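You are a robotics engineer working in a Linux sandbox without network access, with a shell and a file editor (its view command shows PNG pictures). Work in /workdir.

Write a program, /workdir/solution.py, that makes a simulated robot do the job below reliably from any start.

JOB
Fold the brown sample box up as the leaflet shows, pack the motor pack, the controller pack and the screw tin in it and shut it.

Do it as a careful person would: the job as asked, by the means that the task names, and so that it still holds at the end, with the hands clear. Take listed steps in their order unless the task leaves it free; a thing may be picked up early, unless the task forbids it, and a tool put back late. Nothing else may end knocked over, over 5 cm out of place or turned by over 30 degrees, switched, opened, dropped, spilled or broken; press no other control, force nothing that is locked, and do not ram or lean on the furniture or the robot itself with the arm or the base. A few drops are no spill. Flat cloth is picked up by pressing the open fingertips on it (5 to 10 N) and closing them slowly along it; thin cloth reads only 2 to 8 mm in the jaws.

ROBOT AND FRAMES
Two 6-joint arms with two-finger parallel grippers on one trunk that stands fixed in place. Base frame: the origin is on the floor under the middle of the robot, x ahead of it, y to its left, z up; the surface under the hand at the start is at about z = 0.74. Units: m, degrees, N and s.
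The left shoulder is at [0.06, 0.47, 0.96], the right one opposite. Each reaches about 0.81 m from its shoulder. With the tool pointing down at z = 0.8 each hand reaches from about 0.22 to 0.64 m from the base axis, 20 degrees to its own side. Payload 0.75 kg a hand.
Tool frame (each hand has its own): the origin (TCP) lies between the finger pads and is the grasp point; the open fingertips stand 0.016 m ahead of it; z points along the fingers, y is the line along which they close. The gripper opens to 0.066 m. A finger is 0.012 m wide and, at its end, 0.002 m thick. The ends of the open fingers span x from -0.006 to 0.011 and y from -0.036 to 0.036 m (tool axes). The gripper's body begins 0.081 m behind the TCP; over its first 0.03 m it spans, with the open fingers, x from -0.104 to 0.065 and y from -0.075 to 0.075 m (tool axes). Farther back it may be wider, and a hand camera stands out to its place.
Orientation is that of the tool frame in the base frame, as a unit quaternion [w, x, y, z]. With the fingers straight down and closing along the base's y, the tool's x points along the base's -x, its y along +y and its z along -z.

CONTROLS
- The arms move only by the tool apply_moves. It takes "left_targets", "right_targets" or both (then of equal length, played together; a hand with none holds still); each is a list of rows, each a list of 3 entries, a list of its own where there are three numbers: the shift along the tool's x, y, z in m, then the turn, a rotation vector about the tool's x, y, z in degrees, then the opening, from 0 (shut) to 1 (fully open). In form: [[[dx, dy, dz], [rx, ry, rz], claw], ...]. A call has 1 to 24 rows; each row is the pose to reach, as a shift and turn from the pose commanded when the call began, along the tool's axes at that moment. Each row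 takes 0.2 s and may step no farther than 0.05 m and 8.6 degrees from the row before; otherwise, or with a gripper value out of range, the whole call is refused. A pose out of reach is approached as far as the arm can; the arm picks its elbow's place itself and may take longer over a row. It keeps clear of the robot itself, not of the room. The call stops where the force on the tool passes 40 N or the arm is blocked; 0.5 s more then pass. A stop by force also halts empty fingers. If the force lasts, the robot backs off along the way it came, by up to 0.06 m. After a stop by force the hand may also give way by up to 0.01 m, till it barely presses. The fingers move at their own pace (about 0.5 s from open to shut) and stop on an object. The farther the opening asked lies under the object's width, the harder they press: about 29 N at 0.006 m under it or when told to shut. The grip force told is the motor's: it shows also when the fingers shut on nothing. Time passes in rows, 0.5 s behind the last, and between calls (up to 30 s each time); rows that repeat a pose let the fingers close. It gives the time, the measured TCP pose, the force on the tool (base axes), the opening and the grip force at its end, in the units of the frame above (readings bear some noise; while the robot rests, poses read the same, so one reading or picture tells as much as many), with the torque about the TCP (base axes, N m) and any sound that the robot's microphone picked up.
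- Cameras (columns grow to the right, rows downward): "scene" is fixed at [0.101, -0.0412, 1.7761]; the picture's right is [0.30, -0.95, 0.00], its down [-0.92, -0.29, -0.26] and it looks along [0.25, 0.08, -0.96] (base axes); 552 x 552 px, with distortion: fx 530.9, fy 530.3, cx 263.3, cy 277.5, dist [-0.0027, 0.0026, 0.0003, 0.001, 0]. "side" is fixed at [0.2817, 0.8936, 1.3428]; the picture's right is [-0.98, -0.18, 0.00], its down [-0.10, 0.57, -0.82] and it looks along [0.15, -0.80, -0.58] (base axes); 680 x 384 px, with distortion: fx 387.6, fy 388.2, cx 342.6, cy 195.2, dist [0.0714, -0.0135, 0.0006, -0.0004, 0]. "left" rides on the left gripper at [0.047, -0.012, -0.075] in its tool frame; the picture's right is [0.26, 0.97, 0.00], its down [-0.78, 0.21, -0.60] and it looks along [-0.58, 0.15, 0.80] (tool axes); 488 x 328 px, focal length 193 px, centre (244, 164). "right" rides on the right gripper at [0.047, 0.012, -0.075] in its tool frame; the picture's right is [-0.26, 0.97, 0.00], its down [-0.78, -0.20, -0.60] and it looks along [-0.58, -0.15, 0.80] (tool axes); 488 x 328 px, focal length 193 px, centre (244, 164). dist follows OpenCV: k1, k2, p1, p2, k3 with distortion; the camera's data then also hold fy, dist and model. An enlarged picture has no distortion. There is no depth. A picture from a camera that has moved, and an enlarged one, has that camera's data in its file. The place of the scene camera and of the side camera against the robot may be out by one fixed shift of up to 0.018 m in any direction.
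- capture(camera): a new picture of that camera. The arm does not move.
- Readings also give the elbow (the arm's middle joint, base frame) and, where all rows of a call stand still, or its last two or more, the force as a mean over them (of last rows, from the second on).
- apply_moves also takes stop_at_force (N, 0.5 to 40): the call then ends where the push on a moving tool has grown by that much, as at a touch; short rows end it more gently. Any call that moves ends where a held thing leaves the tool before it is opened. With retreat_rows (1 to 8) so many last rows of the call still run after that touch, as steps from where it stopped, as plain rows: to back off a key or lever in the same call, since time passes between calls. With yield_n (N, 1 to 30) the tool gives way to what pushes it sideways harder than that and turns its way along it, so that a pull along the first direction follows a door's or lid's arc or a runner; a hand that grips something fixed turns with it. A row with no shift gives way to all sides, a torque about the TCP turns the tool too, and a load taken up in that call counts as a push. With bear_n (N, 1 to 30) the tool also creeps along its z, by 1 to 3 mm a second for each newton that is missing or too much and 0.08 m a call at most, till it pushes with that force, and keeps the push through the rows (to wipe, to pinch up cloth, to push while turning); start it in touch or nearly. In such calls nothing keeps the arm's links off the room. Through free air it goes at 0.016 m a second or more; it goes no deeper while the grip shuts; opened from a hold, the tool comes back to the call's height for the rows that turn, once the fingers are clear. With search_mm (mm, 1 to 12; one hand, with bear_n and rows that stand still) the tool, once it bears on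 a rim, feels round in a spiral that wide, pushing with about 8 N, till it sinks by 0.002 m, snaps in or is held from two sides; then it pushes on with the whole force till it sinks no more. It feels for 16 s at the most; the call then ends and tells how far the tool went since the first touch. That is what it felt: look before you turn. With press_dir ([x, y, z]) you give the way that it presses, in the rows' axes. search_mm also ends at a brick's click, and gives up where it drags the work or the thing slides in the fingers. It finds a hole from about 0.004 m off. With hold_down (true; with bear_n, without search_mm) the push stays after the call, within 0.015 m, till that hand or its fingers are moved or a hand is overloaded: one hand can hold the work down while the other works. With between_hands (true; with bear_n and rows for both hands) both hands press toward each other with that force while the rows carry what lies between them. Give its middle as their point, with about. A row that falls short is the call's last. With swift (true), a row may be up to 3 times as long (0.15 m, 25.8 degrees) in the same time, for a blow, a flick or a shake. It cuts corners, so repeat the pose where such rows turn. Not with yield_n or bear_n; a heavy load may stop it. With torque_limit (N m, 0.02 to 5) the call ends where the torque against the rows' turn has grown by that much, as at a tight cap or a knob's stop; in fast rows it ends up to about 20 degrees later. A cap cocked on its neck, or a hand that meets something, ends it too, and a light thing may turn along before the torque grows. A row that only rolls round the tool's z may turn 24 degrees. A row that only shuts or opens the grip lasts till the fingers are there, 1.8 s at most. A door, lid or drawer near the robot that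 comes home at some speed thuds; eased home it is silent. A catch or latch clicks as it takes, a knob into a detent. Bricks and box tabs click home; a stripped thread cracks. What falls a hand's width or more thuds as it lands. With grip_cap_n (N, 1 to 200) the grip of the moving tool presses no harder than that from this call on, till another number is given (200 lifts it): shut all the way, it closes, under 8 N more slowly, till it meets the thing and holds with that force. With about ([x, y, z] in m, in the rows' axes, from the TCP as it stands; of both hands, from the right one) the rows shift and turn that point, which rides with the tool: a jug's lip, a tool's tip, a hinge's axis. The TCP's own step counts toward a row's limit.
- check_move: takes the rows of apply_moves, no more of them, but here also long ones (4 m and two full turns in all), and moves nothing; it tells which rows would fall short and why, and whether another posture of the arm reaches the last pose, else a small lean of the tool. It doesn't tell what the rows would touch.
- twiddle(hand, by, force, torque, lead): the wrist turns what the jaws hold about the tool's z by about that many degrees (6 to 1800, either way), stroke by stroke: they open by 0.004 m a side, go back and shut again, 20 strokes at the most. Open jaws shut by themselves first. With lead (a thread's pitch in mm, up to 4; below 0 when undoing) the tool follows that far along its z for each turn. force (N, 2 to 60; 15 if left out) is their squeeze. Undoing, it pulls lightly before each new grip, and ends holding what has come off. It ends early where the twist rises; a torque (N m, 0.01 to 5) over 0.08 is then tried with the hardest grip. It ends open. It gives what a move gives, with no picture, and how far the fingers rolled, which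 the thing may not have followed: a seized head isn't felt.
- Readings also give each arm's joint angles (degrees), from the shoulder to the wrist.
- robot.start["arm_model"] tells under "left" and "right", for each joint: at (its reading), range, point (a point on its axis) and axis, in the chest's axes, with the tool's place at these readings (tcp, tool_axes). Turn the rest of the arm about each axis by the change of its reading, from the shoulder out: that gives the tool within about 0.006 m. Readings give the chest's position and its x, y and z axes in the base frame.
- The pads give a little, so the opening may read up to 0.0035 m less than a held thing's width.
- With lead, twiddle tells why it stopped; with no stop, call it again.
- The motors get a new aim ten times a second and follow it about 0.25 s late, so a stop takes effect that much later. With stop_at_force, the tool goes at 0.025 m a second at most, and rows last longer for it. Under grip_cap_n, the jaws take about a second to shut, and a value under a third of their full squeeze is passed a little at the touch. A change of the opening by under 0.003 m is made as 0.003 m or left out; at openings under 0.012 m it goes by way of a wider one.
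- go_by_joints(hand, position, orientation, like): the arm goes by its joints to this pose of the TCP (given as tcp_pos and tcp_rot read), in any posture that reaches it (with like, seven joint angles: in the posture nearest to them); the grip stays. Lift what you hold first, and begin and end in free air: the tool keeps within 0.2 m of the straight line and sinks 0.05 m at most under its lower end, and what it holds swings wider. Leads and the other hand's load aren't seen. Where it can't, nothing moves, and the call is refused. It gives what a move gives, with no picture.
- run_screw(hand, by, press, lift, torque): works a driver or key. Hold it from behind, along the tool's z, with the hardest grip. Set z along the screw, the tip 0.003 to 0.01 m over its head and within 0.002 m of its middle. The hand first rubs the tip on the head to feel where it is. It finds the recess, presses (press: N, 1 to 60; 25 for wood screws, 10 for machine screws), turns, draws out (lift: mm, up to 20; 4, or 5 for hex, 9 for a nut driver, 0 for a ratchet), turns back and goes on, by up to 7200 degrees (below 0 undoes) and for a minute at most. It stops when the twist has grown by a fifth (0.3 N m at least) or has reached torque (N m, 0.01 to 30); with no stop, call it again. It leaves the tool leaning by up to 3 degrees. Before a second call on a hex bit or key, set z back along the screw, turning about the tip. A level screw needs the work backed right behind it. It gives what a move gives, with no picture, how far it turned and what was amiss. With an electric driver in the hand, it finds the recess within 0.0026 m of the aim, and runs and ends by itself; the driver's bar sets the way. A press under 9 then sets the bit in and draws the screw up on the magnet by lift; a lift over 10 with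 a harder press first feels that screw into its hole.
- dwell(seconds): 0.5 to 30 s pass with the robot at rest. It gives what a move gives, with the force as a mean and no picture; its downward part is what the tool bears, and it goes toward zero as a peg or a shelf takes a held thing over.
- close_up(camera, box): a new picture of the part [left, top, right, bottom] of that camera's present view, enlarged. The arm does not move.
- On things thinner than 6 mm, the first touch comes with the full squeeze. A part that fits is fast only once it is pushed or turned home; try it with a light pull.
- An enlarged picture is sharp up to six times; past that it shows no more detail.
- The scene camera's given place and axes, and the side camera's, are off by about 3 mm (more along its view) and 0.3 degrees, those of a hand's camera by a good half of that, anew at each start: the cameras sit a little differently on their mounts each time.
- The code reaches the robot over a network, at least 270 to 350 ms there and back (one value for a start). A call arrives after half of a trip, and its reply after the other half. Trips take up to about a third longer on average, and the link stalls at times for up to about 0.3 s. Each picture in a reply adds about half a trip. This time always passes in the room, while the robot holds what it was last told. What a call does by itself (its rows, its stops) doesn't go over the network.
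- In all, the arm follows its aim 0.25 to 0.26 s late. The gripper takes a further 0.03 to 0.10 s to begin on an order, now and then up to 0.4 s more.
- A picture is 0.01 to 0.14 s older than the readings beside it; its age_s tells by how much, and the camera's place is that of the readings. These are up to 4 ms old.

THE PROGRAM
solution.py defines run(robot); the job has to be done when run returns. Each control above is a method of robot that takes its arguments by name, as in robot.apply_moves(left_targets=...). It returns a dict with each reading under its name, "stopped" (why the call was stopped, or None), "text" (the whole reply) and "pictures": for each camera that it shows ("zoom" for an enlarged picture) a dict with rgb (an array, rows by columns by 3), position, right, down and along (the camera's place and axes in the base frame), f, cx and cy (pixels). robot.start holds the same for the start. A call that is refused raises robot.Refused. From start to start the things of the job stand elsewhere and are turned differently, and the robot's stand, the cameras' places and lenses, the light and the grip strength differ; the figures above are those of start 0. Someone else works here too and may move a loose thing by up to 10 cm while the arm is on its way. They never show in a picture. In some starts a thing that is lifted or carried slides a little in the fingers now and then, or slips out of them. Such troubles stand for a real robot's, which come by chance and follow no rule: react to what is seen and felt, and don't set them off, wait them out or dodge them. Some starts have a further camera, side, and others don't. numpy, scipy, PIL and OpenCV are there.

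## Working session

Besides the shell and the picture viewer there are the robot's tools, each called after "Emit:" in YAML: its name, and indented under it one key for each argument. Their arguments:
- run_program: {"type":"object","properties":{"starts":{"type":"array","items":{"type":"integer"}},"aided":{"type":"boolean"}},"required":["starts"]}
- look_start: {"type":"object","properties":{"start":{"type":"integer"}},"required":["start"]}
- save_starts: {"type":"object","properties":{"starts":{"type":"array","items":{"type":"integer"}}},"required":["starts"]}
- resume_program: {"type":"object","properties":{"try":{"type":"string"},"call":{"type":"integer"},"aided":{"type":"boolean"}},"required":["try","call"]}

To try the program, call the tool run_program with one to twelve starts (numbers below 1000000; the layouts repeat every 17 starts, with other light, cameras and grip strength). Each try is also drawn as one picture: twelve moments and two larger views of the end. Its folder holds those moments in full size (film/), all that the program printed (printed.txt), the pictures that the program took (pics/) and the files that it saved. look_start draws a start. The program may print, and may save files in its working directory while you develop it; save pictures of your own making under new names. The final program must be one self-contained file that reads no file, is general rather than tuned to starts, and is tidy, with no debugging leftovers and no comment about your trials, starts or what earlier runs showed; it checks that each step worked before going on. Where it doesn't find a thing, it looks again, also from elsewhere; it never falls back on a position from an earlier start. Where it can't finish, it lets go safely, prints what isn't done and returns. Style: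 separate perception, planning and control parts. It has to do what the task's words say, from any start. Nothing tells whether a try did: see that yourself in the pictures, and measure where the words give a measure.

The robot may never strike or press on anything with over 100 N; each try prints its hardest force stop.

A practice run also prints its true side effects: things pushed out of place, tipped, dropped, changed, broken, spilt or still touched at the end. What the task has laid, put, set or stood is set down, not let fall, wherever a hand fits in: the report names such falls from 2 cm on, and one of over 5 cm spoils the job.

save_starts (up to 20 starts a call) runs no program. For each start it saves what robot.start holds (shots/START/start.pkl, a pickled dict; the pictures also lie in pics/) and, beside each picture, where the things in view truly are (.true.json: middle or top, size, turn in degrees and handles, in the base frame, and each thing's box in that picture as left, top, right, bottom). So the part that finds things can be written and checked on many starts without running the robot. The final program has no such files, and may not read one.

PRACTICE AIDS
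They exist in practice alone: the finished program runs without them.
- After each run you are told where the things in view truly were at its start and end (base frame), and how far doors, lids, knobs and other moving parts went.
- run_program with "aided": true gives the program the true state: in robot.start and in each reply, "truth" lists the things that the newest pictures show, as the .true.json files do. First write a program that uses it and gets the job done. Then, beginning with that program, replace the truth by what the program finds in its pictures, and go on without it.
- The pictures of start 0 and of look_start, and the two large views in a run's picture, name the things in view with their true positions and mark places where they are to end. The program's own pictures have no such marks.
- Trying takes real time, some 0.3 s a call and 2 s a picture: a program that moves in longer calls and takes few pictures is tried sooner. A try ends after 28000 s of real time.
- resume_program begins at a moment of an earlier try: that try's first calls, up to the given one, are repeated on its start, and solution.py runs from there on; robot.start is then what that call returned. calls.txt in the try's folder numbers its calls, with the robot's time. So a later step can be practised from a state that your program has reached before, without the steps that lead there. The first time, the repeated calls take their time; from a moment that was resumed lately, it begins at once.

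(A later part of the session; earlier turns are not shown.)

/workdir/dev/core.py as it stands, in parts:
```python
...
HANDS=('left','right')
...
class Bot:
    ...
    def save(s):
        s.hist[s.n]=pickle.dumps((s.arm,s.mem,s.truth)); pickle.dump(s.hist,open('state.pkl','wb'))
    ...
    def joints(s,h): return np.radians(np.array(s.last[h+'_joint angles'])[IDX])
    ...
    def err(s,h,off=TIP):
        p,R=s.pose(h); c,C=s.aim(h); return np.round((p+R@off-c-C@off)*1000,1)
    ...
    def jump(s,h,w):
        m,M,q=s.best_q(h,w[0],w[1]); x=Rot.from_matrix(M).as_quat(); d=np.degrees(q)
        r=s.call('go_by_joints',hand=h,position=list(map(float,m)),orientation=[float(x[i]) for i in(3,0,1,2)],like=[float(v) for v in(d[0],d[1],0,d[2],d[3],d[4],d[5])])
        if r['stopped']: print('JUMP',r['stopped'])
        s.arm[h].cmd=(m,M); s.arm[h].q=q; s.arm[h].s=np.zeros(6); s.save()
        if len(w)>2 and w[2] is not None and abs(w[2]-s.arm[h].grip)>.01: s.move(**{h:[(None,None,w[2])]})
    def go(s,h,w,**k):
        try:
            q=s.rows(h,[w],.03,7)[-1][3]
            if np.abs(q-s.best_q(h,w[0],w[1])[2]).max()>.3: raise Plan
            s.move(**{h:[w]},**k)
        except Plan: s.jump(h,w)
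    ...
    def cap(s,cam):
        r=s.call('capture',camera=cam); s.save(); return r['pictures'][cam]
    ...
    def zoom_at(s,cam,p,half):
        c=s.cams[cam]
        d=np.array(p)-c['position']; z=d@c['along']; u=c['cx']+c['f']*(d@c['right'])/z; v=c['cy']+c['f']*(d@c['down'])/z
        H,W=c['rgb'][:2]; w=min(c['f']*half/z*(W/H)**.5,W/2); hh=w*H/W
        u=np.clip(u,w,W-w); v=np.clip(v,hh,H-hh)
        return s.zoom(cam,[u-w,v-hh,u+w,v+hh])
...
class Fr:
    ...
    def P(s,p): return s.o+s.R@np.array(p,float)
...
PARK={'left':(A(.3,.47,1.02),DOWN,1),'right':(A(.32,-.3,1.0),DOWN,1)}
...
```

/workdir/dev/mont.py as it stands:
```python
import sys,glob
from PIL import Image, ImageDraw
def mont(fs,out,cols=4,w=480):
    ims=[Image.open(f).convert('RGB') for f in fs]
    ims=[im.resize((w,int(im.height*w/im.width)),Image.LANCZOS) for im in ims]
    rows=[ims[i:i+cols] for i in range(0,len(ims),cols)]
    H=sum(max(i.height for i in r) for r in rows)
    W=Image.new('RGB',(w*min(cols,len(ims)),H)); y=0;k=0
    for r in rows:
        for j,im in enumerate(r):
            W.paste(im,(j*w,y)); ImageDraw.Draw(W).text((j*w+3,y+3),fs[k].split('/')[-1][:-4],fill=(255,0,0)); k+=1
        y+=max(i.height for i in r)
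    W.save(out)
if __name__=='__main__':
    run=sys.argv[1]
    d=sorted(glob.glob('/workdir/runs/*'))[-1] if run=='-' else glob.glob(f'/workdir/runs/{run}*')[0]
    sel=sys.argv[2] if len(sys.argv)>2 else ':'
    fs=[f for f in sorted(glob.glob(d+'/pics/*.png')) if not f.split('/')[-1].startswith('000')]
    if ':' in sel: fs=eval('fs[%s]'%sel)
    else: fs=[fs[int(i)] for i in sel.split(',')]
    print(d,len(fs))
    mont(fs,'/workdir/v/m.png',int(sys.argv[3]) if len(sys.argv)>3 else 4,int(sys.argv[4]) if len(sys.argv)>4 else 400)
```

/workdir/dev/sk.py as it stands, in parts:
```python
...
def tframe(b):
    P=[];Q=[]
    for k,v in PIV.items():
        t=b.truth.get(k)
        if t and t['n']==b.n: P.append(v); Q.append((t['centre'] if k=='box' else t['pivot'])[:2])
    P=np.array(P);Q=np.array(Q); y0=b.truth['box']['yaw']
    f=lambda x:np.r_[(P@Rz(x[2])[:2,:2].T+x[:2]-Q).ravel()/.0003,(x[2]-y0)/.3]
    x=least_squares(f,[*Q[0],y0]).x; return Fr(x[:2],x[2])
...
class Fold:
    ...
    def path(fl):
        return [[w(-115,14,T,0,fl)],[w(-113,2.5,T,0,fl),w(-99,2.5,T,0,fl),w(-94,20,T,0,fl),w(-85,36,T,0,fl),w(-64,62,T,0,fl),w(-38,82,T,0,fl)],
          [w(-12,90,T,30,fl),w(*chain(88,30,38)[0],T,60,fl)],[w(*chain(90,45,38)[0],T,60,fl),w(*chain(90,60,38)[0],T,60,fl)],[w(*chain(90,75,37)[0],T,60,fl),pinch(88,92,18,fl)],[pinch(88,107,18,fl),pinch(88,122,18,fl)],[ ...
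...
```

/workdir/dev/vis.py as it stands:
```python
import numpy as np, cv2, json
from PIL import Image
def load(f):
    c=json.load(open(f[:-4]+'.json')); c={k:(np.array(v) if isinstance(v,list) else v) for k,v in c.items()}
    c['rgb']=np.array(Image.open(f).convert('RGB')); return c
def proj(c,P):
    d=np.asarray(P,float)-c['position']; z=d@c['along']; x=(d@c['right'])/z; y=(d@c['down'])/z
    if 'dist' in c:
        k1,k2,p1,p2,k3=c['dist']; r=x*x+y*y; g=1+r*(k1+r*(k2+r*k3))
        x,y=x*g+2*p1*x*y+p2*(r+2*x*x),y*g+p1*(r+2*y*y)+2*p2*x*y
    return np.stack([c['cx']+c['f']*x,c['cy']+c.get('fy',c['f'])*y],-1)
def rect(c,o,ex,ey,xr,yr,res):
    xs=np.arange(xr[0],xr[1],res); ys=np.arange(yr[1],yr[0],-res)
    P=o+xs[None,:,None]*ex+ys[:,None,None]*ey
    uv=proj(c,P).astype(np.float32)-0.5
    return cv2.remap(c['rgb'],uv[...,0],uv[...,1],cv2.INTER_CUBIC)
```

View /workdir/v/m.png

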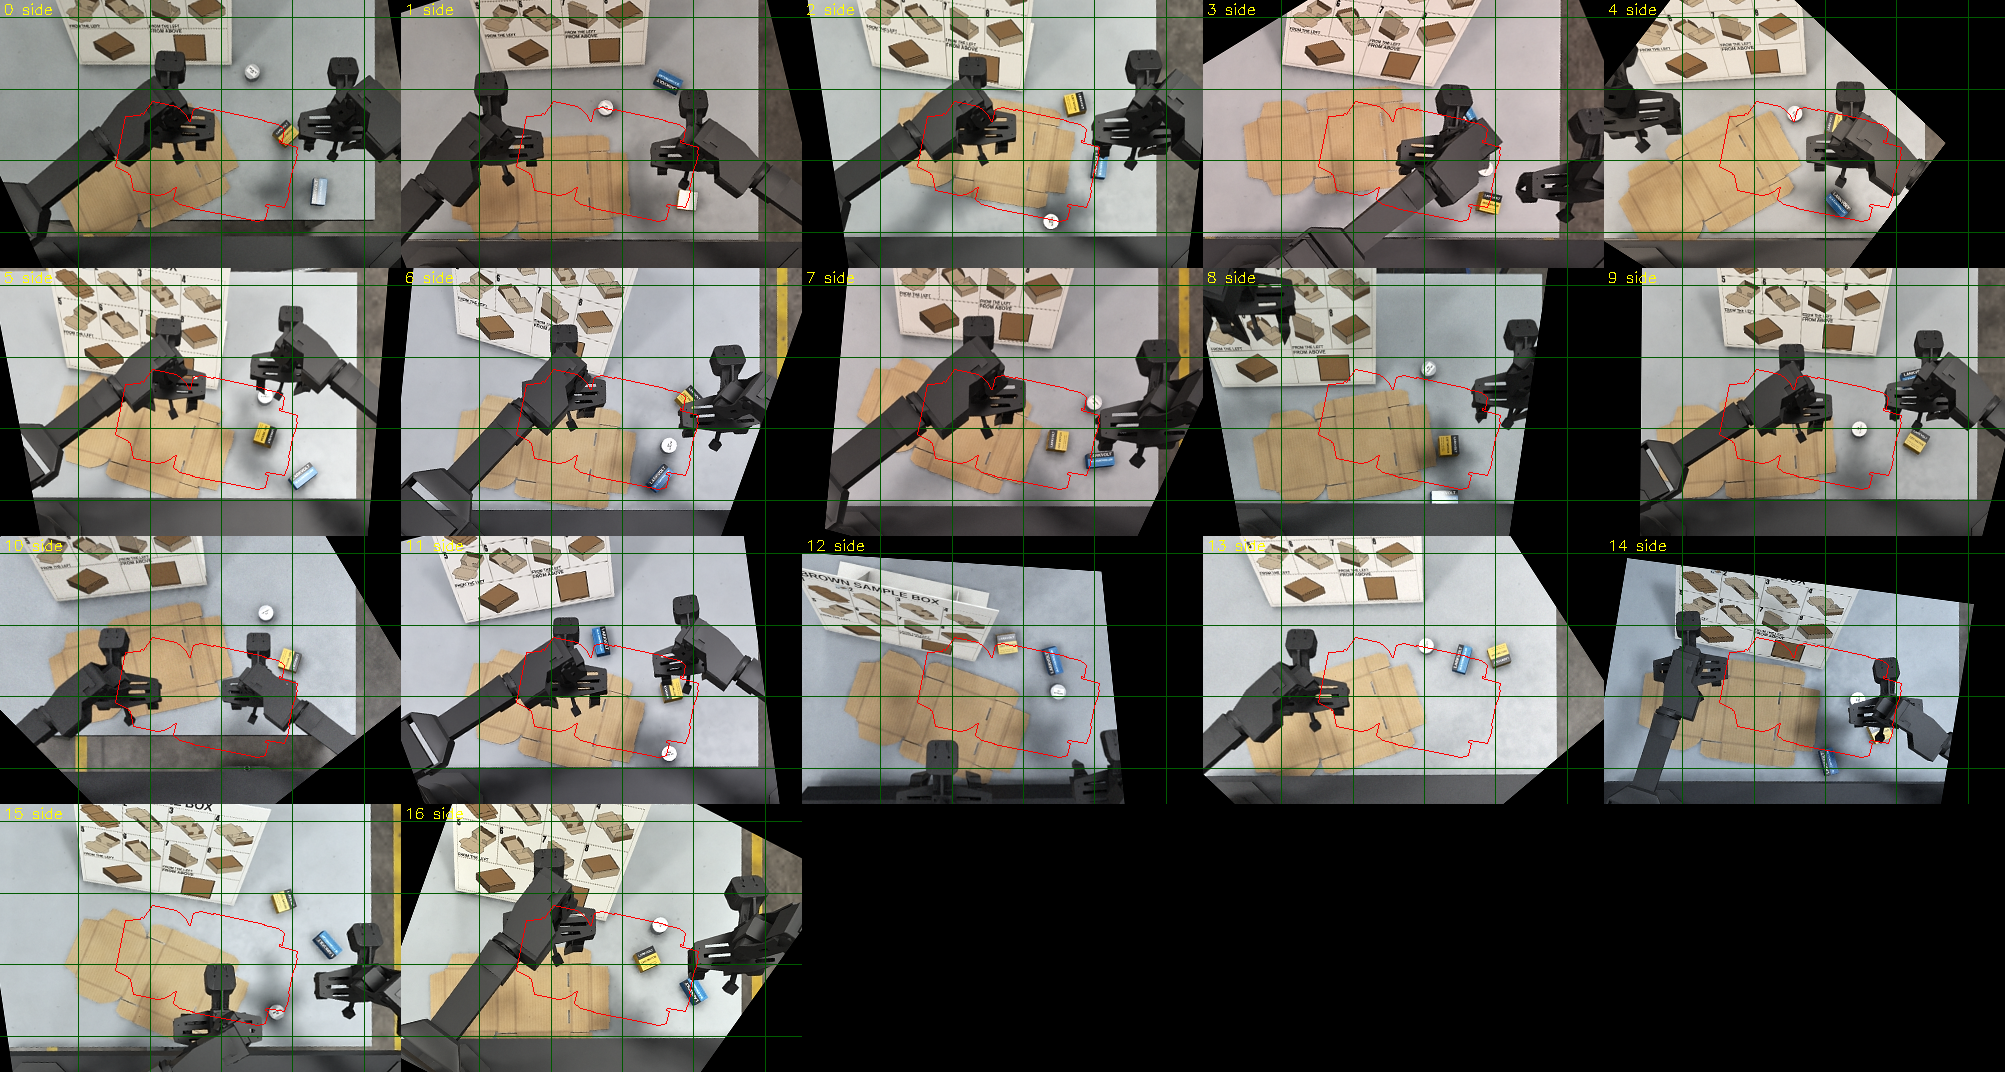

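```bash
cd /workdir; python3 - <<'E'
import sys; sys.path.insert(0,'dev')
from mont import mont
mont([f'shots/{i}/pics/000_{c}.png' for c in('scene','side') for i in(12,14,8)],'v/m.png',3,660)
import pickle,numpy as np
np.set_printoptions(precision=4,suppress=True)
for i in(0,9):
    s=pickle.load(open(f'shots/{i}/start.pkl','rb'))
    for h in('left','right'):
        print(h,s['arm_model'][h])
print(s.keys(), s['pictures']['scene'].keys())
E
```

```text
left {'at': [53.8, 26.18, 0.0, 56.64, -0.01, 98.51, 53.45], 'range': [[-175.0, 175.0], [-104.0, 70.0], [0.0, 0.0], [2.0, 178.0], [-175.0, 175.0], [-105.0, 126.0], [-175.0, 175.0]], 'point': [[0.06, 0.47, -0.048], [0.06, 0.47, 0.0], [0.06, 0.47, 0.0], [0.1697, 0.3201, 0.243], [0.2869, 0.1599, 0.268], [0.3455, 0.0799, 0.2805], [0.3441, 0.0818, 0.1758]], 'axis': [[0.0, 0.0, -1.0], [0.807, 0.5906, 0.0], [0.0, 0.0, 0.0], [0.807, 0.5906, 0.0], [-0.5859, 0.8006, -0.1251], [0.807, 0.5906, 0.0002], [0.0135, -0.0188, 0.9997]], 'slides': [False, False, False, False, False, False, False], 'tcp': [0.3429, 0.0836, 0.0808], 'tool_axes': [[-0.9999, 0.0052, 0.0128], [0.0055, 0.9998, 0.0187], [-0.0127, 0.0188, -0.9997]]}
right {'at': [40.19, 6.53, 0.0, 93.43, 0.05, 81.19, 39.88], 'range': [[-175.0, 175.0], [-104.0, 70.0], [0.0, 0.0], [2.0, 178.0], [-175.0, 175.0], [-105.0, 126.0], [-175.0, 175.0]], 'point': [[0.06, -0.47, -0.048], [0.06, -0.47, 0.0], [0.06, -0.47, 0.0], [0.1312, -0.4098, 0.2913], [0.2817, -0.2827, 0.2567], [0.357, -0.2191, 0.2394], [0.3553, -0.2204, 0.1347]], 'axis': [[0.0, 0.0, 1.0], [-0.6454, 0.7639, 0.0], [0.0, 0.0, 0.0], [-0.6454, 0.7639, 0.0], [0.7524, 0.6356, -0.1729], [-0.6452, 0.764, 0.0009], [-0.0159, -0.0122, -0.9998]], 'slides': [False, False, False, False, False, False, False], 'tcp': [0.3539, -0.2216, 0.0397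], 'tool_axes': [[-0.9999, -0.0044, 0.0152], [-0.0046, 0.9999, -0.0122], [-0.0151, -0.0122, -0.9998]]}
left {'at': [60.6, 17.4, 0.0, 66.93, 0.02, 96.94, 60.39], 'range': [[-175.0, 175.0], [-104.0, 70.0], [0.0, 0.0], [2.0, 178.0], [-175.0, 175.0], [-105.0, 126.0], [-175.0, 175.0]], 'point': [[0.06, 0.47, -0.048], [0.06, 0.47, 0.0], [0.06, 0.47, 0.0], [0.1319, 0.3424, 0.2685], [0.2296, 0.169, 0.2883], [0.2785, 0.0823, 0.2981], [0.2773, 0.0843, 0.1934]], 'axis': [[0.0, 0.0, -1.0], [0.8712, 0.4909, 0.0], [0.0, 0.0, 0.0], [0.8712, 0.4909, 0.0], [-0.4885, 0.8669, -0.0989], [0.8712, 0.4909, -0.0003], [0.011, -0.0191, 0.9998]], 'slides': [False, False, False, False, False, False, False], 'tcp': [0.2764, 0.0861, 0.0984], 'tool_axes': [[-0.9999, 0.0028, 0.0103], [0.003, 0.9998, 0.019], [-0.0103, 0.019, -0.9998]]}
right {'at': [50.26, 7.58, 0.0, 80.63, 0.09, 93.04, 49.91], 'range': [[-175.0, 175.0], [-104.0, 70.0], [0.0, 0.0], [2.0, 178.0], [-175.0, 175.0], [-105.0, 126.0], [-175.0, 175.0]], 'point': [[0.06, -0.47, -0.0481], [0.06, -0.47, 0.0], [0.06, -0.47, 0.0], [0.1231, -0.3942, 0.2895], [0.2508, -0.2404, 0.2958], [0.3147, -0.1636, 0.2989], [0.3132, -0.1652, 0.1942]], 'axis': [[0.0, 0.0, 1.0], [-0.769, 0.6393, 0.0], [0.0, 0.0, 0.0], [-0.769, 0.6393, 0.0], [0.639, 0.7686, 0.0312], [-0.769, 0.6393, 0.0016], [-0.0151, -0.0157, -0.9998]], 'slides': [False, False, False, False, False, False, False], 'tcp': [0.3118, -0.1667, 0.0992], 'tool_axes': [[-0.9999, -0.0053, 0.0144], [-0.0056, 0.9999, -0.0157], [-0.0143, -0.0157, -0.9998]]}
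dict_keys(['stopped', 'text', 'clock', 'left_tcp_pos', 'left_tcp_rot', 'left_wrist_force', 'left_wrist_torque', 'left_opening', 'left_grasp_force', 'left_joint angles', 'left_elbow', 'right_tcp_pos', 'right_tcp_rot', 'right_wrist_force', 'right_wrist_torque', 'right_opening', 'right_grasp_force', 'right_joint angles', 'right_elbow', 'chest position', 'chest axes', 'pictures', 'arm_model']) dict_keys(['position', 'right', 'down', 'along', 'f', 'cx', 'cy', 'fy', 'dist', 'model', 'age_s', 'rgb'])
```

View /workdir/v/m.png

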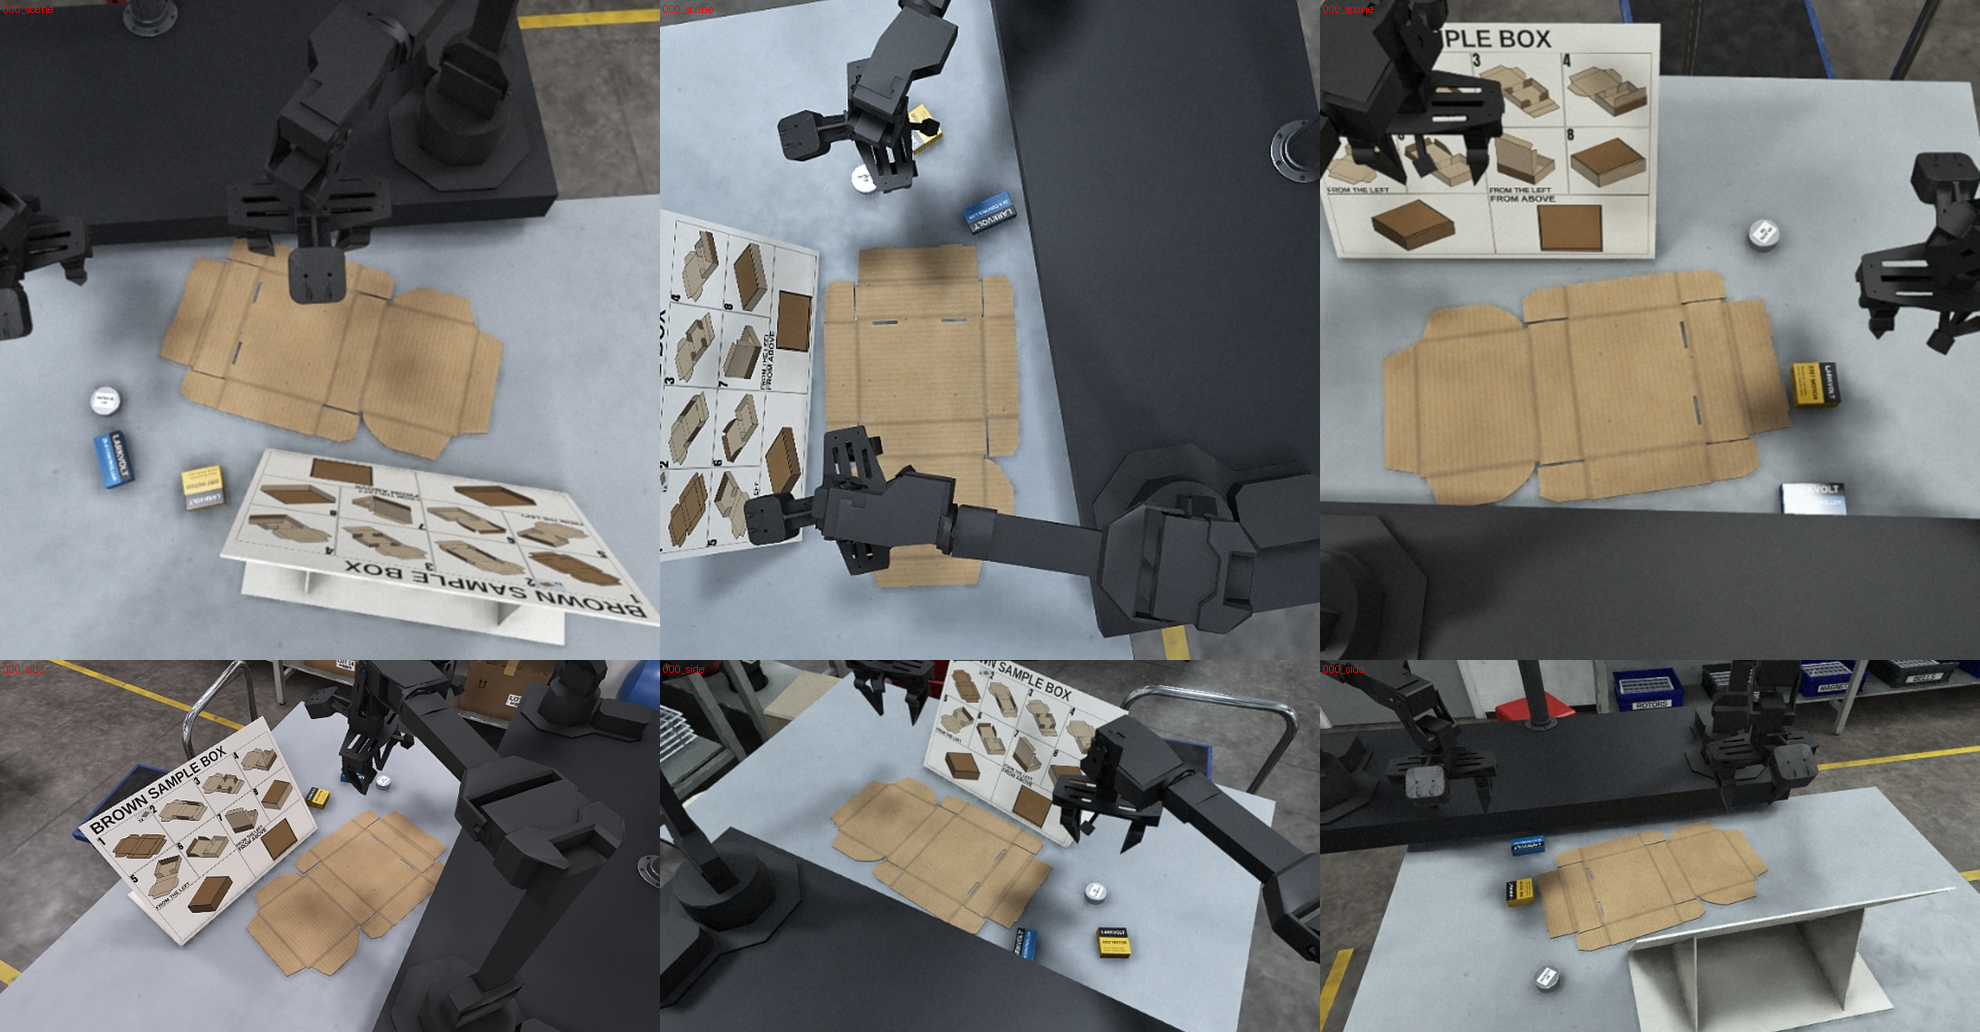

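```bash
cd /workdir; cat > /tmp/lf.py <<'E'
import sys; sys.path.insert(0,'/workdir/dev')
from vis import *; from lib import *
from scipy.optimize import least_squares
def tri(obs):
    r=least_squares(lambda p:np.concatenate([proj(c,p)-uv for c,uv in obs]),[.5,.2,.8]); return r.x,np.abs(r.fun).max().round(1)
def plane(c,uv,z=.74):
    r=least_squares(lambda p:proj(c,[*p,z])-uv,[.5,.2]); return r.x
sc=load('/workdir/shots/12/pics/000_scene.png'); si=load('/workdir/shots/12/pics/000_side.png'); k=sc['rgb'].shape[1]/660; m=si['rgb'].shape[1]/660
S=lambda u,v:A(u,v)*k; T=lambda u,v:A(u,v-660)*m
print(tri([(sc,S(264,449)),(si,T(317,830))]),tri([(sc,S(563,492)),(si,T(181,946))]),tri([(sc,S(220,557)),(si,T(262,716))]))
print(plane(sc,S(264,449)),plane(sc,S(563,492)),plane(sc,S(241,594)),plane(sc,S(564,644)))
for i in range(17):
    c=load(f'/workdir/shots/{i}/pics/000_scene.png'); print(i,c['position'],c['along'].round(2),c['rgb'].shape[:2],round(c['f']))
E
python3 /tmp/lf.py
cat > solution.py <<'E'
import sys; sys.path.insert(0,'/workdir/dev')
from sk import *
import time,json
PARK['right']=(A(.26,-.5,1.04),DOWN,1); PARK['left']=(A(.26,.6,1.04),DOWN,1)
def run(robot):
    t0=time.time(); b=Bot(robot); print('start',time.strftime('%X'))
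    for h in HANDS: b.jump(h,PARK[h])
    b.cap('scene'); F=tframe(b); b.mem['F0']=F
    b.zoom_at('scene',F.P([0,.06,0]),.27); b.zoom_at('scene',A(.4,-.12,.74),.25)
    def v(p,ty,tx,roll): return (A(p[0],p[1],.74+p[2]),Rx(ty)@Ry(tx)@DOWN@Rz(roll),1)
    y=F.o[1]
    V={'left':[v((.35,y+.15,.15),0,0,-70),v((.34,y+.08,.12),-15,15,0),v((.37,y+.05,.13),-10,0,90),v((.36,y-.04,.12),-40,10,70),v((.34,y-.08,.12),-45,20,0),v((.37,y-.08,.14),-30,0,-80)],
       'right':[v((.35,-.12,.16),15,0,70),v((.34,-.05,.13),35,15,0),v((.37,-.05,.13),30,0,-60),v((.37,.04,.12),45,10,-80),v((.35,.08,.12),50,20,0),v((.37,.05,.14),40,0,80)]}
    b.mem['views']=[]
    for h in HANDS:
        for w in V[h]:
            try: b.go(h,w,step=.045,ang=8.3)
            except Plan as e: print(e); continue
            c=b.cap(h); b.mem['views'].append((h,b.n,b.joints(h),{k:v for k,v in c.items() if k!='rgb'})); print(h,b.err(h))
        b.go(h,PARK[h],step=.045,ang=8.3)
    b.save(); print('end',time.strftime('%X'),b.last['clock'])
E
python3 dev/dry.py 0 2>&1 | tail -3
```

```text
(array([0.503 , 0.1361, 0.7457]), np.float64(1.6)) (array([0.591 , 0.5477, 0.7553]), np.float64(2.9)) (array([0.651 , 0.1069, 1.0163]), np.float64(0.4))
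[0.5005 0.1344] [0.5874 0.5506] [0.692  0.0965] [0.779  0.5144]
0 [ 0.101  -0.0412  1.7761] [ 0.25  0.08 -0.96] (552, 552) 531
1 [0.1929 0.052  1.7871] [ 0.12  0.04 -0.99] (552, 552) 499
2 [0.041  0.0353 1.7652] [ 0.29  0.01 -0.96] (552, 552) 583
3 [0.1974 0.4299 1.7196] [ 0.11 -0.27 -0.96] (552, 552) 485
4 [0.226  0.0112 1.7294] [ 0.15  0.19 -0.97] (552, 552) 686
5 [-0.0998  0.054   2.0299] [ 0.37  0.02 -0.93] (552, 552) 768
6 [0.1409 0.2166 1.7235] [ 0.25 -0.06 -0.97] (552, 552) 571
7 [0.0776 0.1667 1.6843] [ 0.36 -0.09 -0.93] (552, 552) 580
8 [0.0424 0.1534 1.6613] [ 0.38  0.01 -0.93] (552, 552) 644
9 [-0.0722  0.0917  2.0794] [ 0.33 -0.04 -0.94] (552, 552) 768
10 [ 0.1454 -0.1824  2.0363] [ 0.26  0.2  -0.95] (552, 552) 768
11 [-0.0956  0.0161  2.0848] [ 0.3   0.08 -0.95] (552, 552) 768
12 [0.6685 0.1968 1.6806] [-0.34  0.02 -0.94] (552, 552) 548
13 [ 0.1392 -0.0998  1.9886] [ 0.23  0.19 -0.96] (552, 552) 677
14 [0.289  0.284  2.0853] [-0.01 -0.09 -1.  ] (552, 552) 768
15 [0.3748 0.1787 1.7862] [ 0.02 -0.12 -0.99] (552, 552) 481
16 [0.1032 0.3193 1.7359] [ 0.27 -0.14 -0.95] (552, 552) 616
[] KeyError('F')
start 00:57:23
```

Emit:
run_program:
  starts: [1,3,4,5,6,8,10,11,12,13,14,16]
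  aided: true

```text
start 1: the program ran to its end; ended at 58 s after 31 calls; force stops 0; side effects: none; picture: runs/055_start1/film.png
truly, at the start (base frame, m): brown sample box middle [0.325, 0.171, 0.741], turned 3.0 degrees; motor pack middle [0.288, -0.169, 0.751], turned 172.0 degrees; brown sample box inside top [0.325, 0.173, 0.743], turned 3.0 degrees; controller pack middle [0.613, -0.116, 0.75], turned 64.0 degrees; screw tin middle [0.54, 0.054, 0.75], turned -127.0 degrees; brown sample box inner wall middle [0.334, 0.015, 0.741], turned to -0.0 degrees (shut 90.0, open 0.0); brown sample box wall top middle [0.332, 0.042, 0.741], turned to -0.0 degrees (shut 90.0, open 0.0); brown sample box front wall middle [0.331, 0.07, 0.741], turned to -0.0 degrees (shut 90.0, open 0.0); brown sample box back wall middle [0.32, 0.272, 0.741], turned to -0.0 degrees (shut 90.0, open 0.0); brown sample box left front ear middle [0.215, 0.062, 0.741], turned to -0.0 degrees (shut 90.0, open 0.0); brown sample box right front ear middle [0.447, 0.075, 0.741], turned to -0.0 degrees (shut 90.0, open 0.0); brown sample box right back ear middle [0.436, 0.278, 0.741], turned to 0.0 degrees (shut 90.0, open 0.0); brown sample box right side middle [0.441, 0.177, 0.741], turned to 0.0 degrees (shut 90.0, open 0.0); brown sample box lid middle [0.314, 0.368, 0.741], turned to 0.0 degrees (shut 90.0, open 0.0); brown sample box left back ear middle [0.204, 0.265, 0.741], turned to 0.0 degrees (shut 90.0, open 0.0); brown sample box left side middle [0.209, 0.165, 0.741], turned to 0.0 degrees (shut 90.0, open 0.0)
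truly, at the end (base frame, m): brown sample box middle [0.325, 0.171, 0.741], turned 3.0 degrees; motor pack middle [0.288, -0.169, 0.751], turned 172.0 degrees; brown sample box inside top [0.325, 0.173, 0.743], turned 3.0 degrees; controller pack middle [0.613, -0.116, 0.75], turned 64.0 degrees; screw tin middle [0.54, 0.054, 0.75], turned -127.0 degrees; brown sample box lid flap middle [0.309, 0.459, 0.741], turned to 0.0 degrees (shut 90.0, open 0.0); brown sample box left lid wing middle [0.209, 0.365, 0.741], turned to 0.0 degrees (shut 90.0, open 0.0); brown sample box lid middle [0.314, 0.368, 0.741], turned to 0.0 degrees (shut 90.0, open 0.0); brown sample box right lid wing middle [0.42, 0.377, 0.741], turned to 0.0 degrees (shut 90.0, open 0.0)
truly, parts that move: brown sample box inner wall turns from 90 (shut) to 0 (open) degrees: -0 at the start, -0 to -0 on the way, -0 at the end; brown sample box wall top turns from 90 (shut) to 0 (open) degrees: -0 at the start, -0 to -0 on the way, -0 at the end; brown sample box front wall turns from 90 (shut) to 0 (open) degrees: -0 at the start, -0 to -0 on the way, -0 at the end; brown sample box back wall turns from 90 (shut) to 0 (open) degrees: -0 at the start, -0 to -0 on the way, -0 at the end; brown sample box left front ear turns from 90 (shut) to 0 (open) degrees: -0 at the start, -0 to -0 on the way, -0 at the end; brown sample box right front ear turns from 90 (shut) to 0 (open) degrees: -0 at the start, -0 to -0 on the way, -0 at the end; brown sample box right back ear turns from 90 (shut) to 0 (open) degrees: 0 at the start, 0 to 0 on the way, 0 at the end; brown sample box right side turns from 90 (shut) to 0 (open) degrees: 0 at the start, 0 to 0 on the way, 0 at the end
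start 00:58:20
left [-0.5  0.1 -0.2]
left [ 1.1  1.1 -0.8]
left [0.8 1.2 0.4]
left [-0.6  1.8 -0.5]
left [ 0.4  2.4 -0.4]
left [0.1 0.4 1.1]
right [-1.5 -2.  -0.4]
right [-1.  -1.  -1.2]
right [0.3 0.1 0.9]
right [ 1.2 -2.7 -1.2]
right [ 0.3 -1.7 -0.7]
right [ 0.5 -1.7 -2.1]
end 00:59:27 58.2

start 3: the program ran to its end; ended at 59 s after 31 calls; force stops 0; side effects: none; picture: runs/055_start3/film.png
truly, at the start (base frame, m): brown sample box middle [0.449, 0.189, 0.741], turned 6.0 degrees; motor pack middle [0.276, -0.166, 0.751], turned -103.0 degrees; brown sample box inside top [0.449, 0.191, 0.743], turned 6.0 degrees; controller pack middle [0.523, -0.097, 0.75], turned 30.0 degrees; screw tin middle [0.368, -0.153, 0.75], turned -34.0 degrees; brown sample box left side middle [0.333, 0.177, 0.741], turned to 0.0 degrees (shut 90.0, open 0.0); brown sample box left front ear middle [0.344, 0.075, 0.741], turned to -0.0 degrees (shut 90.0, open 0.0); brown sample box front wall middle [0.459, 0.089, 0.741], turned to -0.0 degrees (shut 90.0, open 0.0); brown sample box left back ear middle [0.323, 0.277, 0.741], turned to 0.0 degrees (shut 90.0, open 0.0); brown sample box wall top middle [0.462, 0.061, 0.741], turned to -0.0 degrees (shut 90.0, open 0.0); brown sample box inner wall middle [0.465, 0.034, 0.741], turned to -0.0 degrees (shut 90.0, open 0.0); brown sample box back wall middle [0.438, 0.29, 0.741], turned to -0.0 degrees (shut 90.0, open 0.0); brown sample box left lid wing middle [0.323, 0.378, 0.741], turned to 0.0 degrees (shut 90.0, open 0.0); brown sample box right side middle [0.564, 0.202, 0.741], turned to 0.0 degrees (shut 90.0, open 0.0); brown sample box right front ear middle [0.575, 0.1, 0.741], turned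 to -0.0 degrees (shut 90.0, open 0.0); brown sample box lid middle [0.428, 0.386, 0.741], turned to 0.0 degrees (shut 90.0, open 0.0)
truly, at the end (base frame, m): brown sample box middle [0.449, 0.189, 0.741], turned 6.0 degrees; motor pack middle [0.276, -0.166, 0.751], turned -103.0 degrees; brown sample box inside top [0.449, 0.191, 0.743], turned 6.0 degrees; controller pack middle [0.523, -0.097, 0.75], turned 30.0 degrees; screw tin middle [0.368, -0.153, 0.75], turned -34.0 degrees; brown sample box lid flap middle [0.418, 0.477, 0.741], turned to 0.0 degrees (shut 90.0, open 0.0); brown sample box left lid wing middle [0.323, 0.378, 0.741], turned to 0.0 degrees (shut 90.0, open 0.0); brown sample box lid middle [0.428, 0.386, 0.741], turned to 0.0 degrees (shut 90.0, open 0.0); brown sample box left back ear middle [0.323, 0.277, 0.741], turned to 0.0 degrees (shut 90.0, open 0.0)
truly, parts that move: brown sample box left side turns from 90 (shut) to 0 (open) degrees: 0 at the start, 0 to 0 on the way, 0 at the end; brown sample box left front ear turns from 90 (shut) to 0 (open) degrees: -0 at the start, -0 to -0 on the way, -0 at the end; brown sample box front wall turns from 90 (shut) to 0 (open) degrees: -0 at the start, -0 to -0 on the way, -0 at the end; brown sample box left back ear turns from 90 (shut) to 0 (open) degrees: 0 at the start, 0 to 0 on the way, 0 at the end; brown sample box wall top turns from 90 (shut) to 0 (open) degrees: -0 at the start, -0 to -0 on the way, -0 at the end; brown sample box inner wall turns from 90 (shut) to 0 (open) degrees: -0 at the start, -0 to -0 on the way, -0 at the end; brown sample box back wall turns from 90 (shut) to 0 (open) degrees: -0 at the start, -0 to -0 on the way, -0 at the end; brown sample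 box left lid wing turns from 90 (shut) to 0 (open) degrees: 0 at the start, 0 to 0 on the way, 0 at the end
start 00:59:06
left [ 0.3 -1.2  0.1]
left [-0.1  1.3  0.2]
left [0.9 0.2 0.6]
left [0.5 1.1 0.8]
left [-0.1  1.4 -0.8]
left [-0.1 -0.4  1. ]
right [-0.7 -2.9 -1.7]
right [-0.6 -1.5 -0.9]
right [0.6 0.4 0.1]
right [-0.3 -1.7 -0.6]
right [-0.2 -1.5 -1.5]
right [ 0.3 -0.7 -1.1]
end 01:00:09 59.0

start 4: the program ran to its end; ended at 61 s after 31 calls; force stops 0; side effects: none; picture: runs/055_start4/film.png
truly, at the start (base frame, m): brown sample box middle [0.37, 0.271, 0.741], turned 29.0 degrees; motor pack middle [0.489, -0.022, 0.751], turned -13.0 degrees; brown sample box inside top [0.369, 0.273, 0.743], turned 29.0 degrees; controller pack middle [0.274, -0.028, 0.75], turned -138.0 degrees; screw tin middle [0.519, 0.089, 0.75], turned -34.0 degrees; brown sample box left front ear middle [0.318, 0.125, 0.741], turned to -0.0 degrees (shut 90.0, open 0.0); brown sample box inner wall middle [0.445, 0.134, 0.741], turned to -0.0 degrees (shut 90.0, open 0.0); brown sample box right side middle [0.472, 0.327, 0.741], turned to 0.0 degrees (shut 90.0, open 0.0); brown sample box back wall middle [0.321, 0.36, 0.741], turned to -0.0 degrees (shut 90.0, open 0.0); brown sample box right back ear middle [0.423, 0.415, 0.741], turned to 0.0 degrees (shut 90.0, open 0.0); brown sample box wall top middle [0.432, 0.158, 0.741], turned to -0.0 degrees (shut 90.0, open 0.0); brown sample box front wall middle [0.419, 0.182, 0.741], turned to -0.0 degrees (shut 90.0, open 0.0); brown sample box right front ear middle [0.521, 0.237, 0.741], turned to -0.0 degrees (shut 90.0, open 0.0); brown sample box left side middle [0.268, 0.215, 0.741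], turned to 0.0 degrees (shut 90.0, open 0.0); brown sample box lid middle [0.275, 0.444, 0.741], turned to -0.0 degrees (shut 90.0, open 0.0); brown sample box left back ear middle [0.22, 0.304, 0.741], turned to 0.0 degrees (shut 90.0, open 0.0)
truly, at the end (base frame, m): brown sample box middle [0.37, 0.271, 0.741], turned 29.0 degrees; motor pack middle [0.489, -0.022, 0.751], turned -13.0 degrees; brown sample box inside top [0.369, 0.273, 0.743], turned 29.0 degrees; controller pack middle [0.274, -0.028, 0.75], turned -138.0 degrees; screw tin middle [0.519, 0.089, 0.75], turned -34.0 degrees; brown sample box lid flap middle [0.231, 0.524, 0.741], turned to 0.0 degrees (shut 90.0, open 0.0); brown sample box right lid wing middle [0.366, 0.498, 0.741], turned to 0.0 degrees (shut 90.0, open 0.0); brown sample box lid middle [0.275, 0.444, 0.741], turned to -0.0 degrees (shut 90.0, open 0.0); brown sample box left lid wing middle [0.181, 0.396, 0.741], turned to 0.0 degrees (shut 90.0, open 0.0); brown sample box right back ear middle [0.423, 0.415, 0.741], turned to 0.0 degrees (shut 90.0, open 0.0); brown sample box back wall middle [0.321, 0.36, 0.741], turned to -0.0 degrees (shut 90.0, open 0.0); brown sample box left back ear middle [0.22, 0.304, 0.741], turned to 0.0 degrees (shut 90.0, open 0.0)
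truly, parts that move: brown sample box left front ear turns from 90 (shut) to 0 (open) degrees: -0 at the start, -0 to -0 on the way, -0 at the end; brown sample box inner wall turns from 90 (shut) to 0 (open) degrees: -0 at the start, -0 to -0 on the way, -0 at the end; brown sample box right side turns from 90 (shut) to 0 (open) degrees: 0 at the start, 0 to 0 on the way, 0 at the end; brown sample box back wall turns from 90 (shut) to 0 (open) degrees: -0 at the start, -0 to -0 on the way, -0 at the end; brown sample box right back ear turns from 90 (shut) to 0 (open) degrees: 0 at the start, 0 to 0 on the way, 0 at the end; brown sample box wall top turns from 90 (shut) to 0 (open) degrees: -0 at the start, -0 to -0 on the way, -0 at the end; brown sample box front wall turns from 90 (shut) to 0 (open) degrees: -0 at the start, -0 to -0 on the way, -0 at the end; brown sample box right front ear turns from 90 (shut) to 0 (open) degrees: -0 at the start, -0 to -0 on the way, -0 at the end
start 00:58:43
left [-1.2  1.  -0.3]
left [1.4 1.1 0.5]
left [1.3 0.6 1.3]
left [ 0.8  0.9 -0. ]
left [ 0.6  2.  -0.5]
left [1.5 0.3 0.4]
right [ 1.9 -0.5 -1.1]
right [-1.  -0.1 -0.7]
right [-0.3 -1.8  0.7]
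right [-0.8 -0.7 -1.4]
right [ 1.  -1.4 -1.5]
right [-0.6 -0.4  2.6]
end 00:59:51 60.4

start 5: the program ran to its end; ended at 59 s after 31 calls; force stops 0; side effects: none; picture: runs/055_start5/film.png
truly, at the start (base frame, m): brown sample box middle [0.353, 0.166, 0.741], turned -17.0 degrees; motor pack middle [0.37, -0.113, 0.751], turned 161.0 degrees; brown sample box inside top [0.354, 0.168, 0.743], turned -17.0 degrees; controller pack middle [0.258, -0.218, 0.75], turned -52.0 degrees; screw tin middle [0.476, -0.113, 0.75], turned -93.0 degrees; brown sample box right front ear middle [0.435, 0.035, 0.741], turned to -0.0 degrees (shut 90.0, open 0.0); brown sample box inner wall middle [0.308, 0.016, 0.741], turned to -0.0 degrees (shut 90.0, open 0.0); brown sample box wall top middle [0.316, 0.043, 0.741], turned to -0.0 degrees (shut 90.0, open 0.0); brown sample box front wall middle [0.324, 0.069, 0.741], turned to -0.0 degrees (shut 90.0, open 0.0); brown sample box left side middle [0.242, 0.2, 0.741], turned to 0.0 degrees (shut 90.0, open 0.0); brown sample box left front ear middle [0.213, 0.101, 0.741], turned to -0.0 degrees (shut 90.0, open 0.0); brown sample box right side middle [0.465, 0.133, 0.741], turned to 0.0 degrees (shut 90.0, open 0.0); brown sample box back wall middle [0.382, 0.263, 0.741], turned to -0.0 degrees (shut 90.0, open 0.0); brown sample box left back ear middle [0.271, 0.296, 0.741], turned to 0.0 degrees (shut 90.0, open 0.0); brown sample box right back ear middle [0.493, 0.23, 0.741], turned to 0.0 degrees (shut 90.0, open 0.0); leaflet middle [0.624, 0.213, 0.873], turned -98.0 degrees
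truly, at the end (base frame, m): brown sample box middle [0.353, 0.166, 0.741], turned -17.0 degrees; motor pack middle [0.37, -0.113, 0.751], turned 161.0 degrees; brown sample box inside top [0.354, 0.168, 0.743], turned -17.0 degrees; controller pack middle [0.258, -0.218, 0.75], turned -52.0 degrees; screw tin middle [0.476, -0.113, 0.75], turned -93.0 degrees; brown sample box left lid wing middle [0.309, 0.389, 0.741], turned to 0.0 degrees (shut 90.0, open 0.0); brown sample box lid flap middle [0.436, 0.443, 0.741], turned to 0.0 degrees (shut 90.0, open 0.0); brown sample box lid middle [0.41, 0.355, 0.741], turned to 0.0 degrees (shut 90.0, open 0.0); brown sample box left back ear middle [0.271, 0.296, 0.741], turned to 0.0 degrees (shut 90.0, open 0.0)
truly, parts that move: brown sample box right front ear turns from 90 (shut) to 0 (open) degrees: -0 at the start, -0 to -0 on the way, -0 at the end; brown sample box inner wall turns from 90 (shut) to 0 (open) degrees: -0 at the start, -0 to -0 on the way, -0 at the end; brown sample box wall top turns from 90 (shut) to 0 (open) degrees: -0 at the start, -0 to -0 on the way, -0 at the end; brown sample box front wall turns from 90 (shut) to 0 (open) degrees: -0 at the start, -0 to -0 on the way, -0 at the end; brown sample box left side turns from 90 (shut) to 0 (open) degrees: 0 at the start, 0 to 0 on the way, 0 at the end; brown sample box left front ear turns from 90 (shut) to 0 (open) degrees: -0 at the start, -0 to -0 on the way, -0 at the end; brown sample box right side turns from 90 (shut) to 0 (open) degrees: 0 at the start, 0 to 0 on the way, 0 at the end; brown sample box back wall turns from 90 (shut) to 0 (open) degrees: -0 at the start, -0 to -0 on the way, -0 at the end
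start 00:59:06
left [-0.7 -0.5 -1.1]
left [ 0.4  0.4 -0.4]
left [0.2 0.7 0.7]
left [-0.   2.3 -0.9]
left [-0.2  1.3 -0.5]
left [-0.5 -0.1  0.9]
right [-1.3  1.3 -0.2]
right [ 0.1 -0.8 -0.4]
right [ 0.5 -0.7  0.5]
right [-0.2 -3.1 -0.3]
right [ 0.6 -0.3  1.2]
right [ 0.1 -0.5  0.5]
end 01:00:15 59.2

start 6: the program ran to its end; ended at 59 s after 31 calls; force stops 0; side effects: none; picture: runs/055_start6/film.png
truly, at the start (base frame, m): brown sample box middle [0.338, 0.165, 0.741], turned -9.0 degrees; motor pack middle [0.486, -0.167, 0.751], turned -137.0 degrees; brown sample box inside top [0.338, 0.167, 0.743], turned -9.0 degrees; controller pack middle [0.268, -0.088, 0.75], turned -41.0 degrees; screw tin middle [0.357, -0.111, 0.75], turned -11.0 degrees; brown sample box back wall middle [0.354, 0.265, 0.741], turned to -0.0 degrees (shut 90.0, open 0.0); brown sample box right side middle [0.453, 0.147, 0.741], turned to 0.0 degrees (shut 90.0, open 0.0); brown sample box inner wall middle [0.314, 0.011, 0.741], turned to 0.0 degrees (shut 90.0, open 0.0); brown sample box right back ear middle [0.468, 0.247, 0.741], turned to 0.0 degrees (shut 90.0, open 0.0); brown sample box wall top middle [0.318, 0.038, 0.741], turned to -0.0 degrees (shut 90.0, open 0.0); brown sample box front wall middle [0.323, 0.065, 0.741], turned to -0.0 degrees (shut 90.0, open 0.0); brown sample box left side middle [0.223, 0.183, 0.741], turned to 0.0 degrees (shut 90.0, open 0.0); brown sample box right front ear middle [0.437, 0.046, 0.741], turned to -0.0 degrees (shut 90.0, open 0.0); brown sample box left back ear middle [0.239, 0.283, 0.741], turned to 0.0 degrees (shut 90.0, open 0.0); brown sample box lid middle [0.368, 0.36, 0.741], turned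 to 0.0 degrees (shut 90.0, open 0.0); brown sample box right lid wing middle [0.473, 0.347, 0.741], turned to 0.0 degrees (shut 90.0, open 0.0)
truly, at the end (base frame, m): brown sample box middle [0.338, 0.165, 0.741], turned -9.0 degrees; motor pack middle [0.486, -0.167, 0.751], turned -137.0 degrees; brown sample box inside top [0.338, 0.167, 0.743], turned -9.0 degrees; controller pack middle [0.268, -0.088, 0.75], turned -41.0 degrees; screw tin middle [0.357, -0.111, 0.75], turned -11.0 degrees; brown sample box lid flap middle [0.382, 0.451, 0.741], turned to 0.0 degrees (shut 90.0, open 0.0); brown sample box left lid wing middle [0.264, 0.379, 0.741], turned to 0.0 degrees (shut 90.0, open 0.0); brown sample box lid middle [0.368, 0.36, 0.741], turned to 0.0 degrees (shut 90.0, open 0.0); brown sample box left back ear middle [0.239, 0.283, 0.741], turned to 0.0 degrees (shut 90.0, open 0.0); brown sample box right lid wing middle [0.473, 0.347, 0.741], turned to 0.0 degrees (shut 90.0, open 0.0)
truly, parts that move: brown sample box back wall turns from 90 (shut) to 0 (open) degrees: -0 at the start, -0 to -0 on the way, -0 at the end; brown sample box right side turns from 90 (shut) to 0 (open) degrees: 0 at the start, 0 to 0 on the way, 0 at the end; brown sample box inner wall turns from 90 (shut) to 0 (open) degrees: 0 at the start, 0 to 0 on the way, 0 at the end; brown sample box right back ear turns from 90 (shut) to 0 (open) degrees: 0 at the start, 0 to 0 on the way, 0 at the end; brown sample box wall top turns from 90 (shut) to 0 (open) degrees: -0 at the start, -0 to -0 on the way, -0 at the end; brown sample box front wall turns from 90 (shut) to 0 (open) degrees: -0 at the start, -0 to -0 on the way, -0 at the end; brown sample box left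 side turns from 90 (shut) to 0 (open) degrees: 0 at the start, 0 to 0 on the way, 0 at the end; brown sample box right front ear turns from 90 (shut) to 0 (open) degrees: -0 at the start, -0 to -0 on the way, -0 at the end
start 00:58:18
left [-1.1  0.4  0.9]
left [ 0.7  0.3 -0.6]
left [ 0.6  1.  -0.2]
left [-0.3  0.2 -0.1]
left [ 0.7  1.5 -0.8]
left [0.9 0.3 1.1]
right [-0.6 -0.   1.2]
right [ 0.2 -0.6 -0.4]
right [ 1.2 -0.5  0.3]
right [-0.6 -1.5 -0.8]
right [ 0.4 -1.1 -0.6]
right [-0.6 -0.5 -0.3]
end 00:59:25 58.7

start 8: the program ran to its end; ended at 60 s after 31 calls; force stops 0; side effects: none; picture: runs/055_start8/film.png
truly, at the start (base frame, m): brown sample box middle [0.352, 0.165, 0.741], turned 9.0 degrees; motor pack middle [0.347, -0.057, 0.751], turned -176.0 degrees; brown sample box inside top [0.352, 0.167, 0.743], turned 9.0 degrees; controller pack middle [0.206, -0.045, 0.75], turned -88.0 degrees; screw tin middle [0.555, -0.002, 0.75], turned -38.0 degrees; leaflet middle [0.612, 0.355, 0.873], turned -89.0 degrees; brown sample box inner wall middle [0.378, 0.011, 0.741], turned to -0.0 degrees (shut 90.0, open 0.0); brown sample box wall top middle [0.373, 0.038, 0.741], turned to -0.0 degrees (shut 90.0, open 0.0); brown sample box left front ear middle [0.254, 0.045, 0.741], turned to -0.0 degrees (shut 90.0, open 0.0); brown sample box front wall middle [0.369, 0.065, 0.741], turned to -0.0 degrees (shut 90.0, open 0.0); brown sample box right lid wing middle [0.424, 0.38, 0.741], turned to 0.0 degrees (shut 90.0, open 0.0); brown sample box right back ear middle [0.45, 0.283, 0.741], turned to 0.0 degrees (shut 90.0, open 0.0); brown sample box lid middle [0.32, 0.36, 0.741], turned to 0.0 degrees (shut 90.0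, open 0.0); brown sample box back wall middle [0.336, 0.265, 0.741], turned to -0.0 degrees (shut 90.0, open 0.0); brown sample box right front ear middle [0.483, 0.083, 0.741], turned to -0.0 degrees (shut 90.0, open 0.0); brown sample box right side middle [0.467, 0.184, 0.741], turned to 0.0 degrees (shut 90.0, open 0.0)
truly, at the end (base frame, m): brown sample box middle [0.352, 0.165, 0.741], turned 9.0 degrees; motor pack middle [0.347, -0.057, 0.751], turned -176.0 degrees; brown sample box inside top [0.352, 0.167, 0.743], turned 9.0 degrees; controller pack middle [0.206, -0.045, 0.75], turned -88.0 degrees; screw tin middle [0.555, -0.002, 0.75], turned -38.0 degrees; brown sample box lid flap middle [0.305, 0.45, 0.741], turned to 0.0 degrees (shut 90.0, open 0.0); brown sample box lid middle [0.32, 0.36, 0.741], turned to 0.0 degrees (shut 90.0, open 0.0); brown sample box left lid wing middle [0.216, 0.346, 0.741], turned to 0.0 degrees (shut 90.0, open 0.0); brown sample box right lid wing middle [0.424, 0.38, 0.741], turned to 0.0 degrees (shut 90.0, open 0.0)
truly, parts that move: brown sample box inner wall turns from 90 (shut) to 0 (open) degrees: -0 at the start, -0 to -0 on the way, -0 at the end; brown sample box wall top turns from 90 (shut) to 0 (open) degrees: -0 at the start, -0 to -0 on the way, -0 at the end; brown sample box left front ear turns from 90 (shut) to 0 (open) degrees: -0 at the start, -0 to -0 on the way, -0 at the end; brown sample box front wall turns from 90 (shut) to 0 (open) degrees: -0 at the start, -0 to -0 on the way, -0 at the end; brown sample box right lid wing turns from 90 (shut) to 0 (open) degrees: 0 at the start, 0 to 0 on the way, 0 at the end; brown sample box right back ear turns from 90 (shut) to 0 (open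) degrees: 0 at the start, 0 to 0 on the way, 0 at the end; brown sample box lid turns from 90 (shut) to 0 (open) degrees: 0 at the start, 0 to 0 on the way, 0 at the end; brown sample box back wall turns from 90 (shut) to 0 (open) degrees: -0 at the start, -0 to -0 on the way, -0 at the end
start 00:58:41
left [-1.1  0.4 -0.1]
left [-0.   0.9  0.3]
left [0.9 0.1 0.2]
left [-0.9  2.3 -1.2]
left [-0.4  1.3 -0.8]
left [-0.1  0.8  0.2]
right [-1.4 -0.7 -0. ]
right [-1.5 -1.  -0.7]
right [ 0.6 -0.7  0.5]
right [-0.4 -1.7 -2. ]
right [ 0.4 -2.2 -1.3]
right [-0.  -0.9 -0.9]
end 00:59:51 59.5

start 10: the program ran to its end; ended at 59 s after 31 calls; force stops 0; side effects: none; picture: runs/055_start10/film.png
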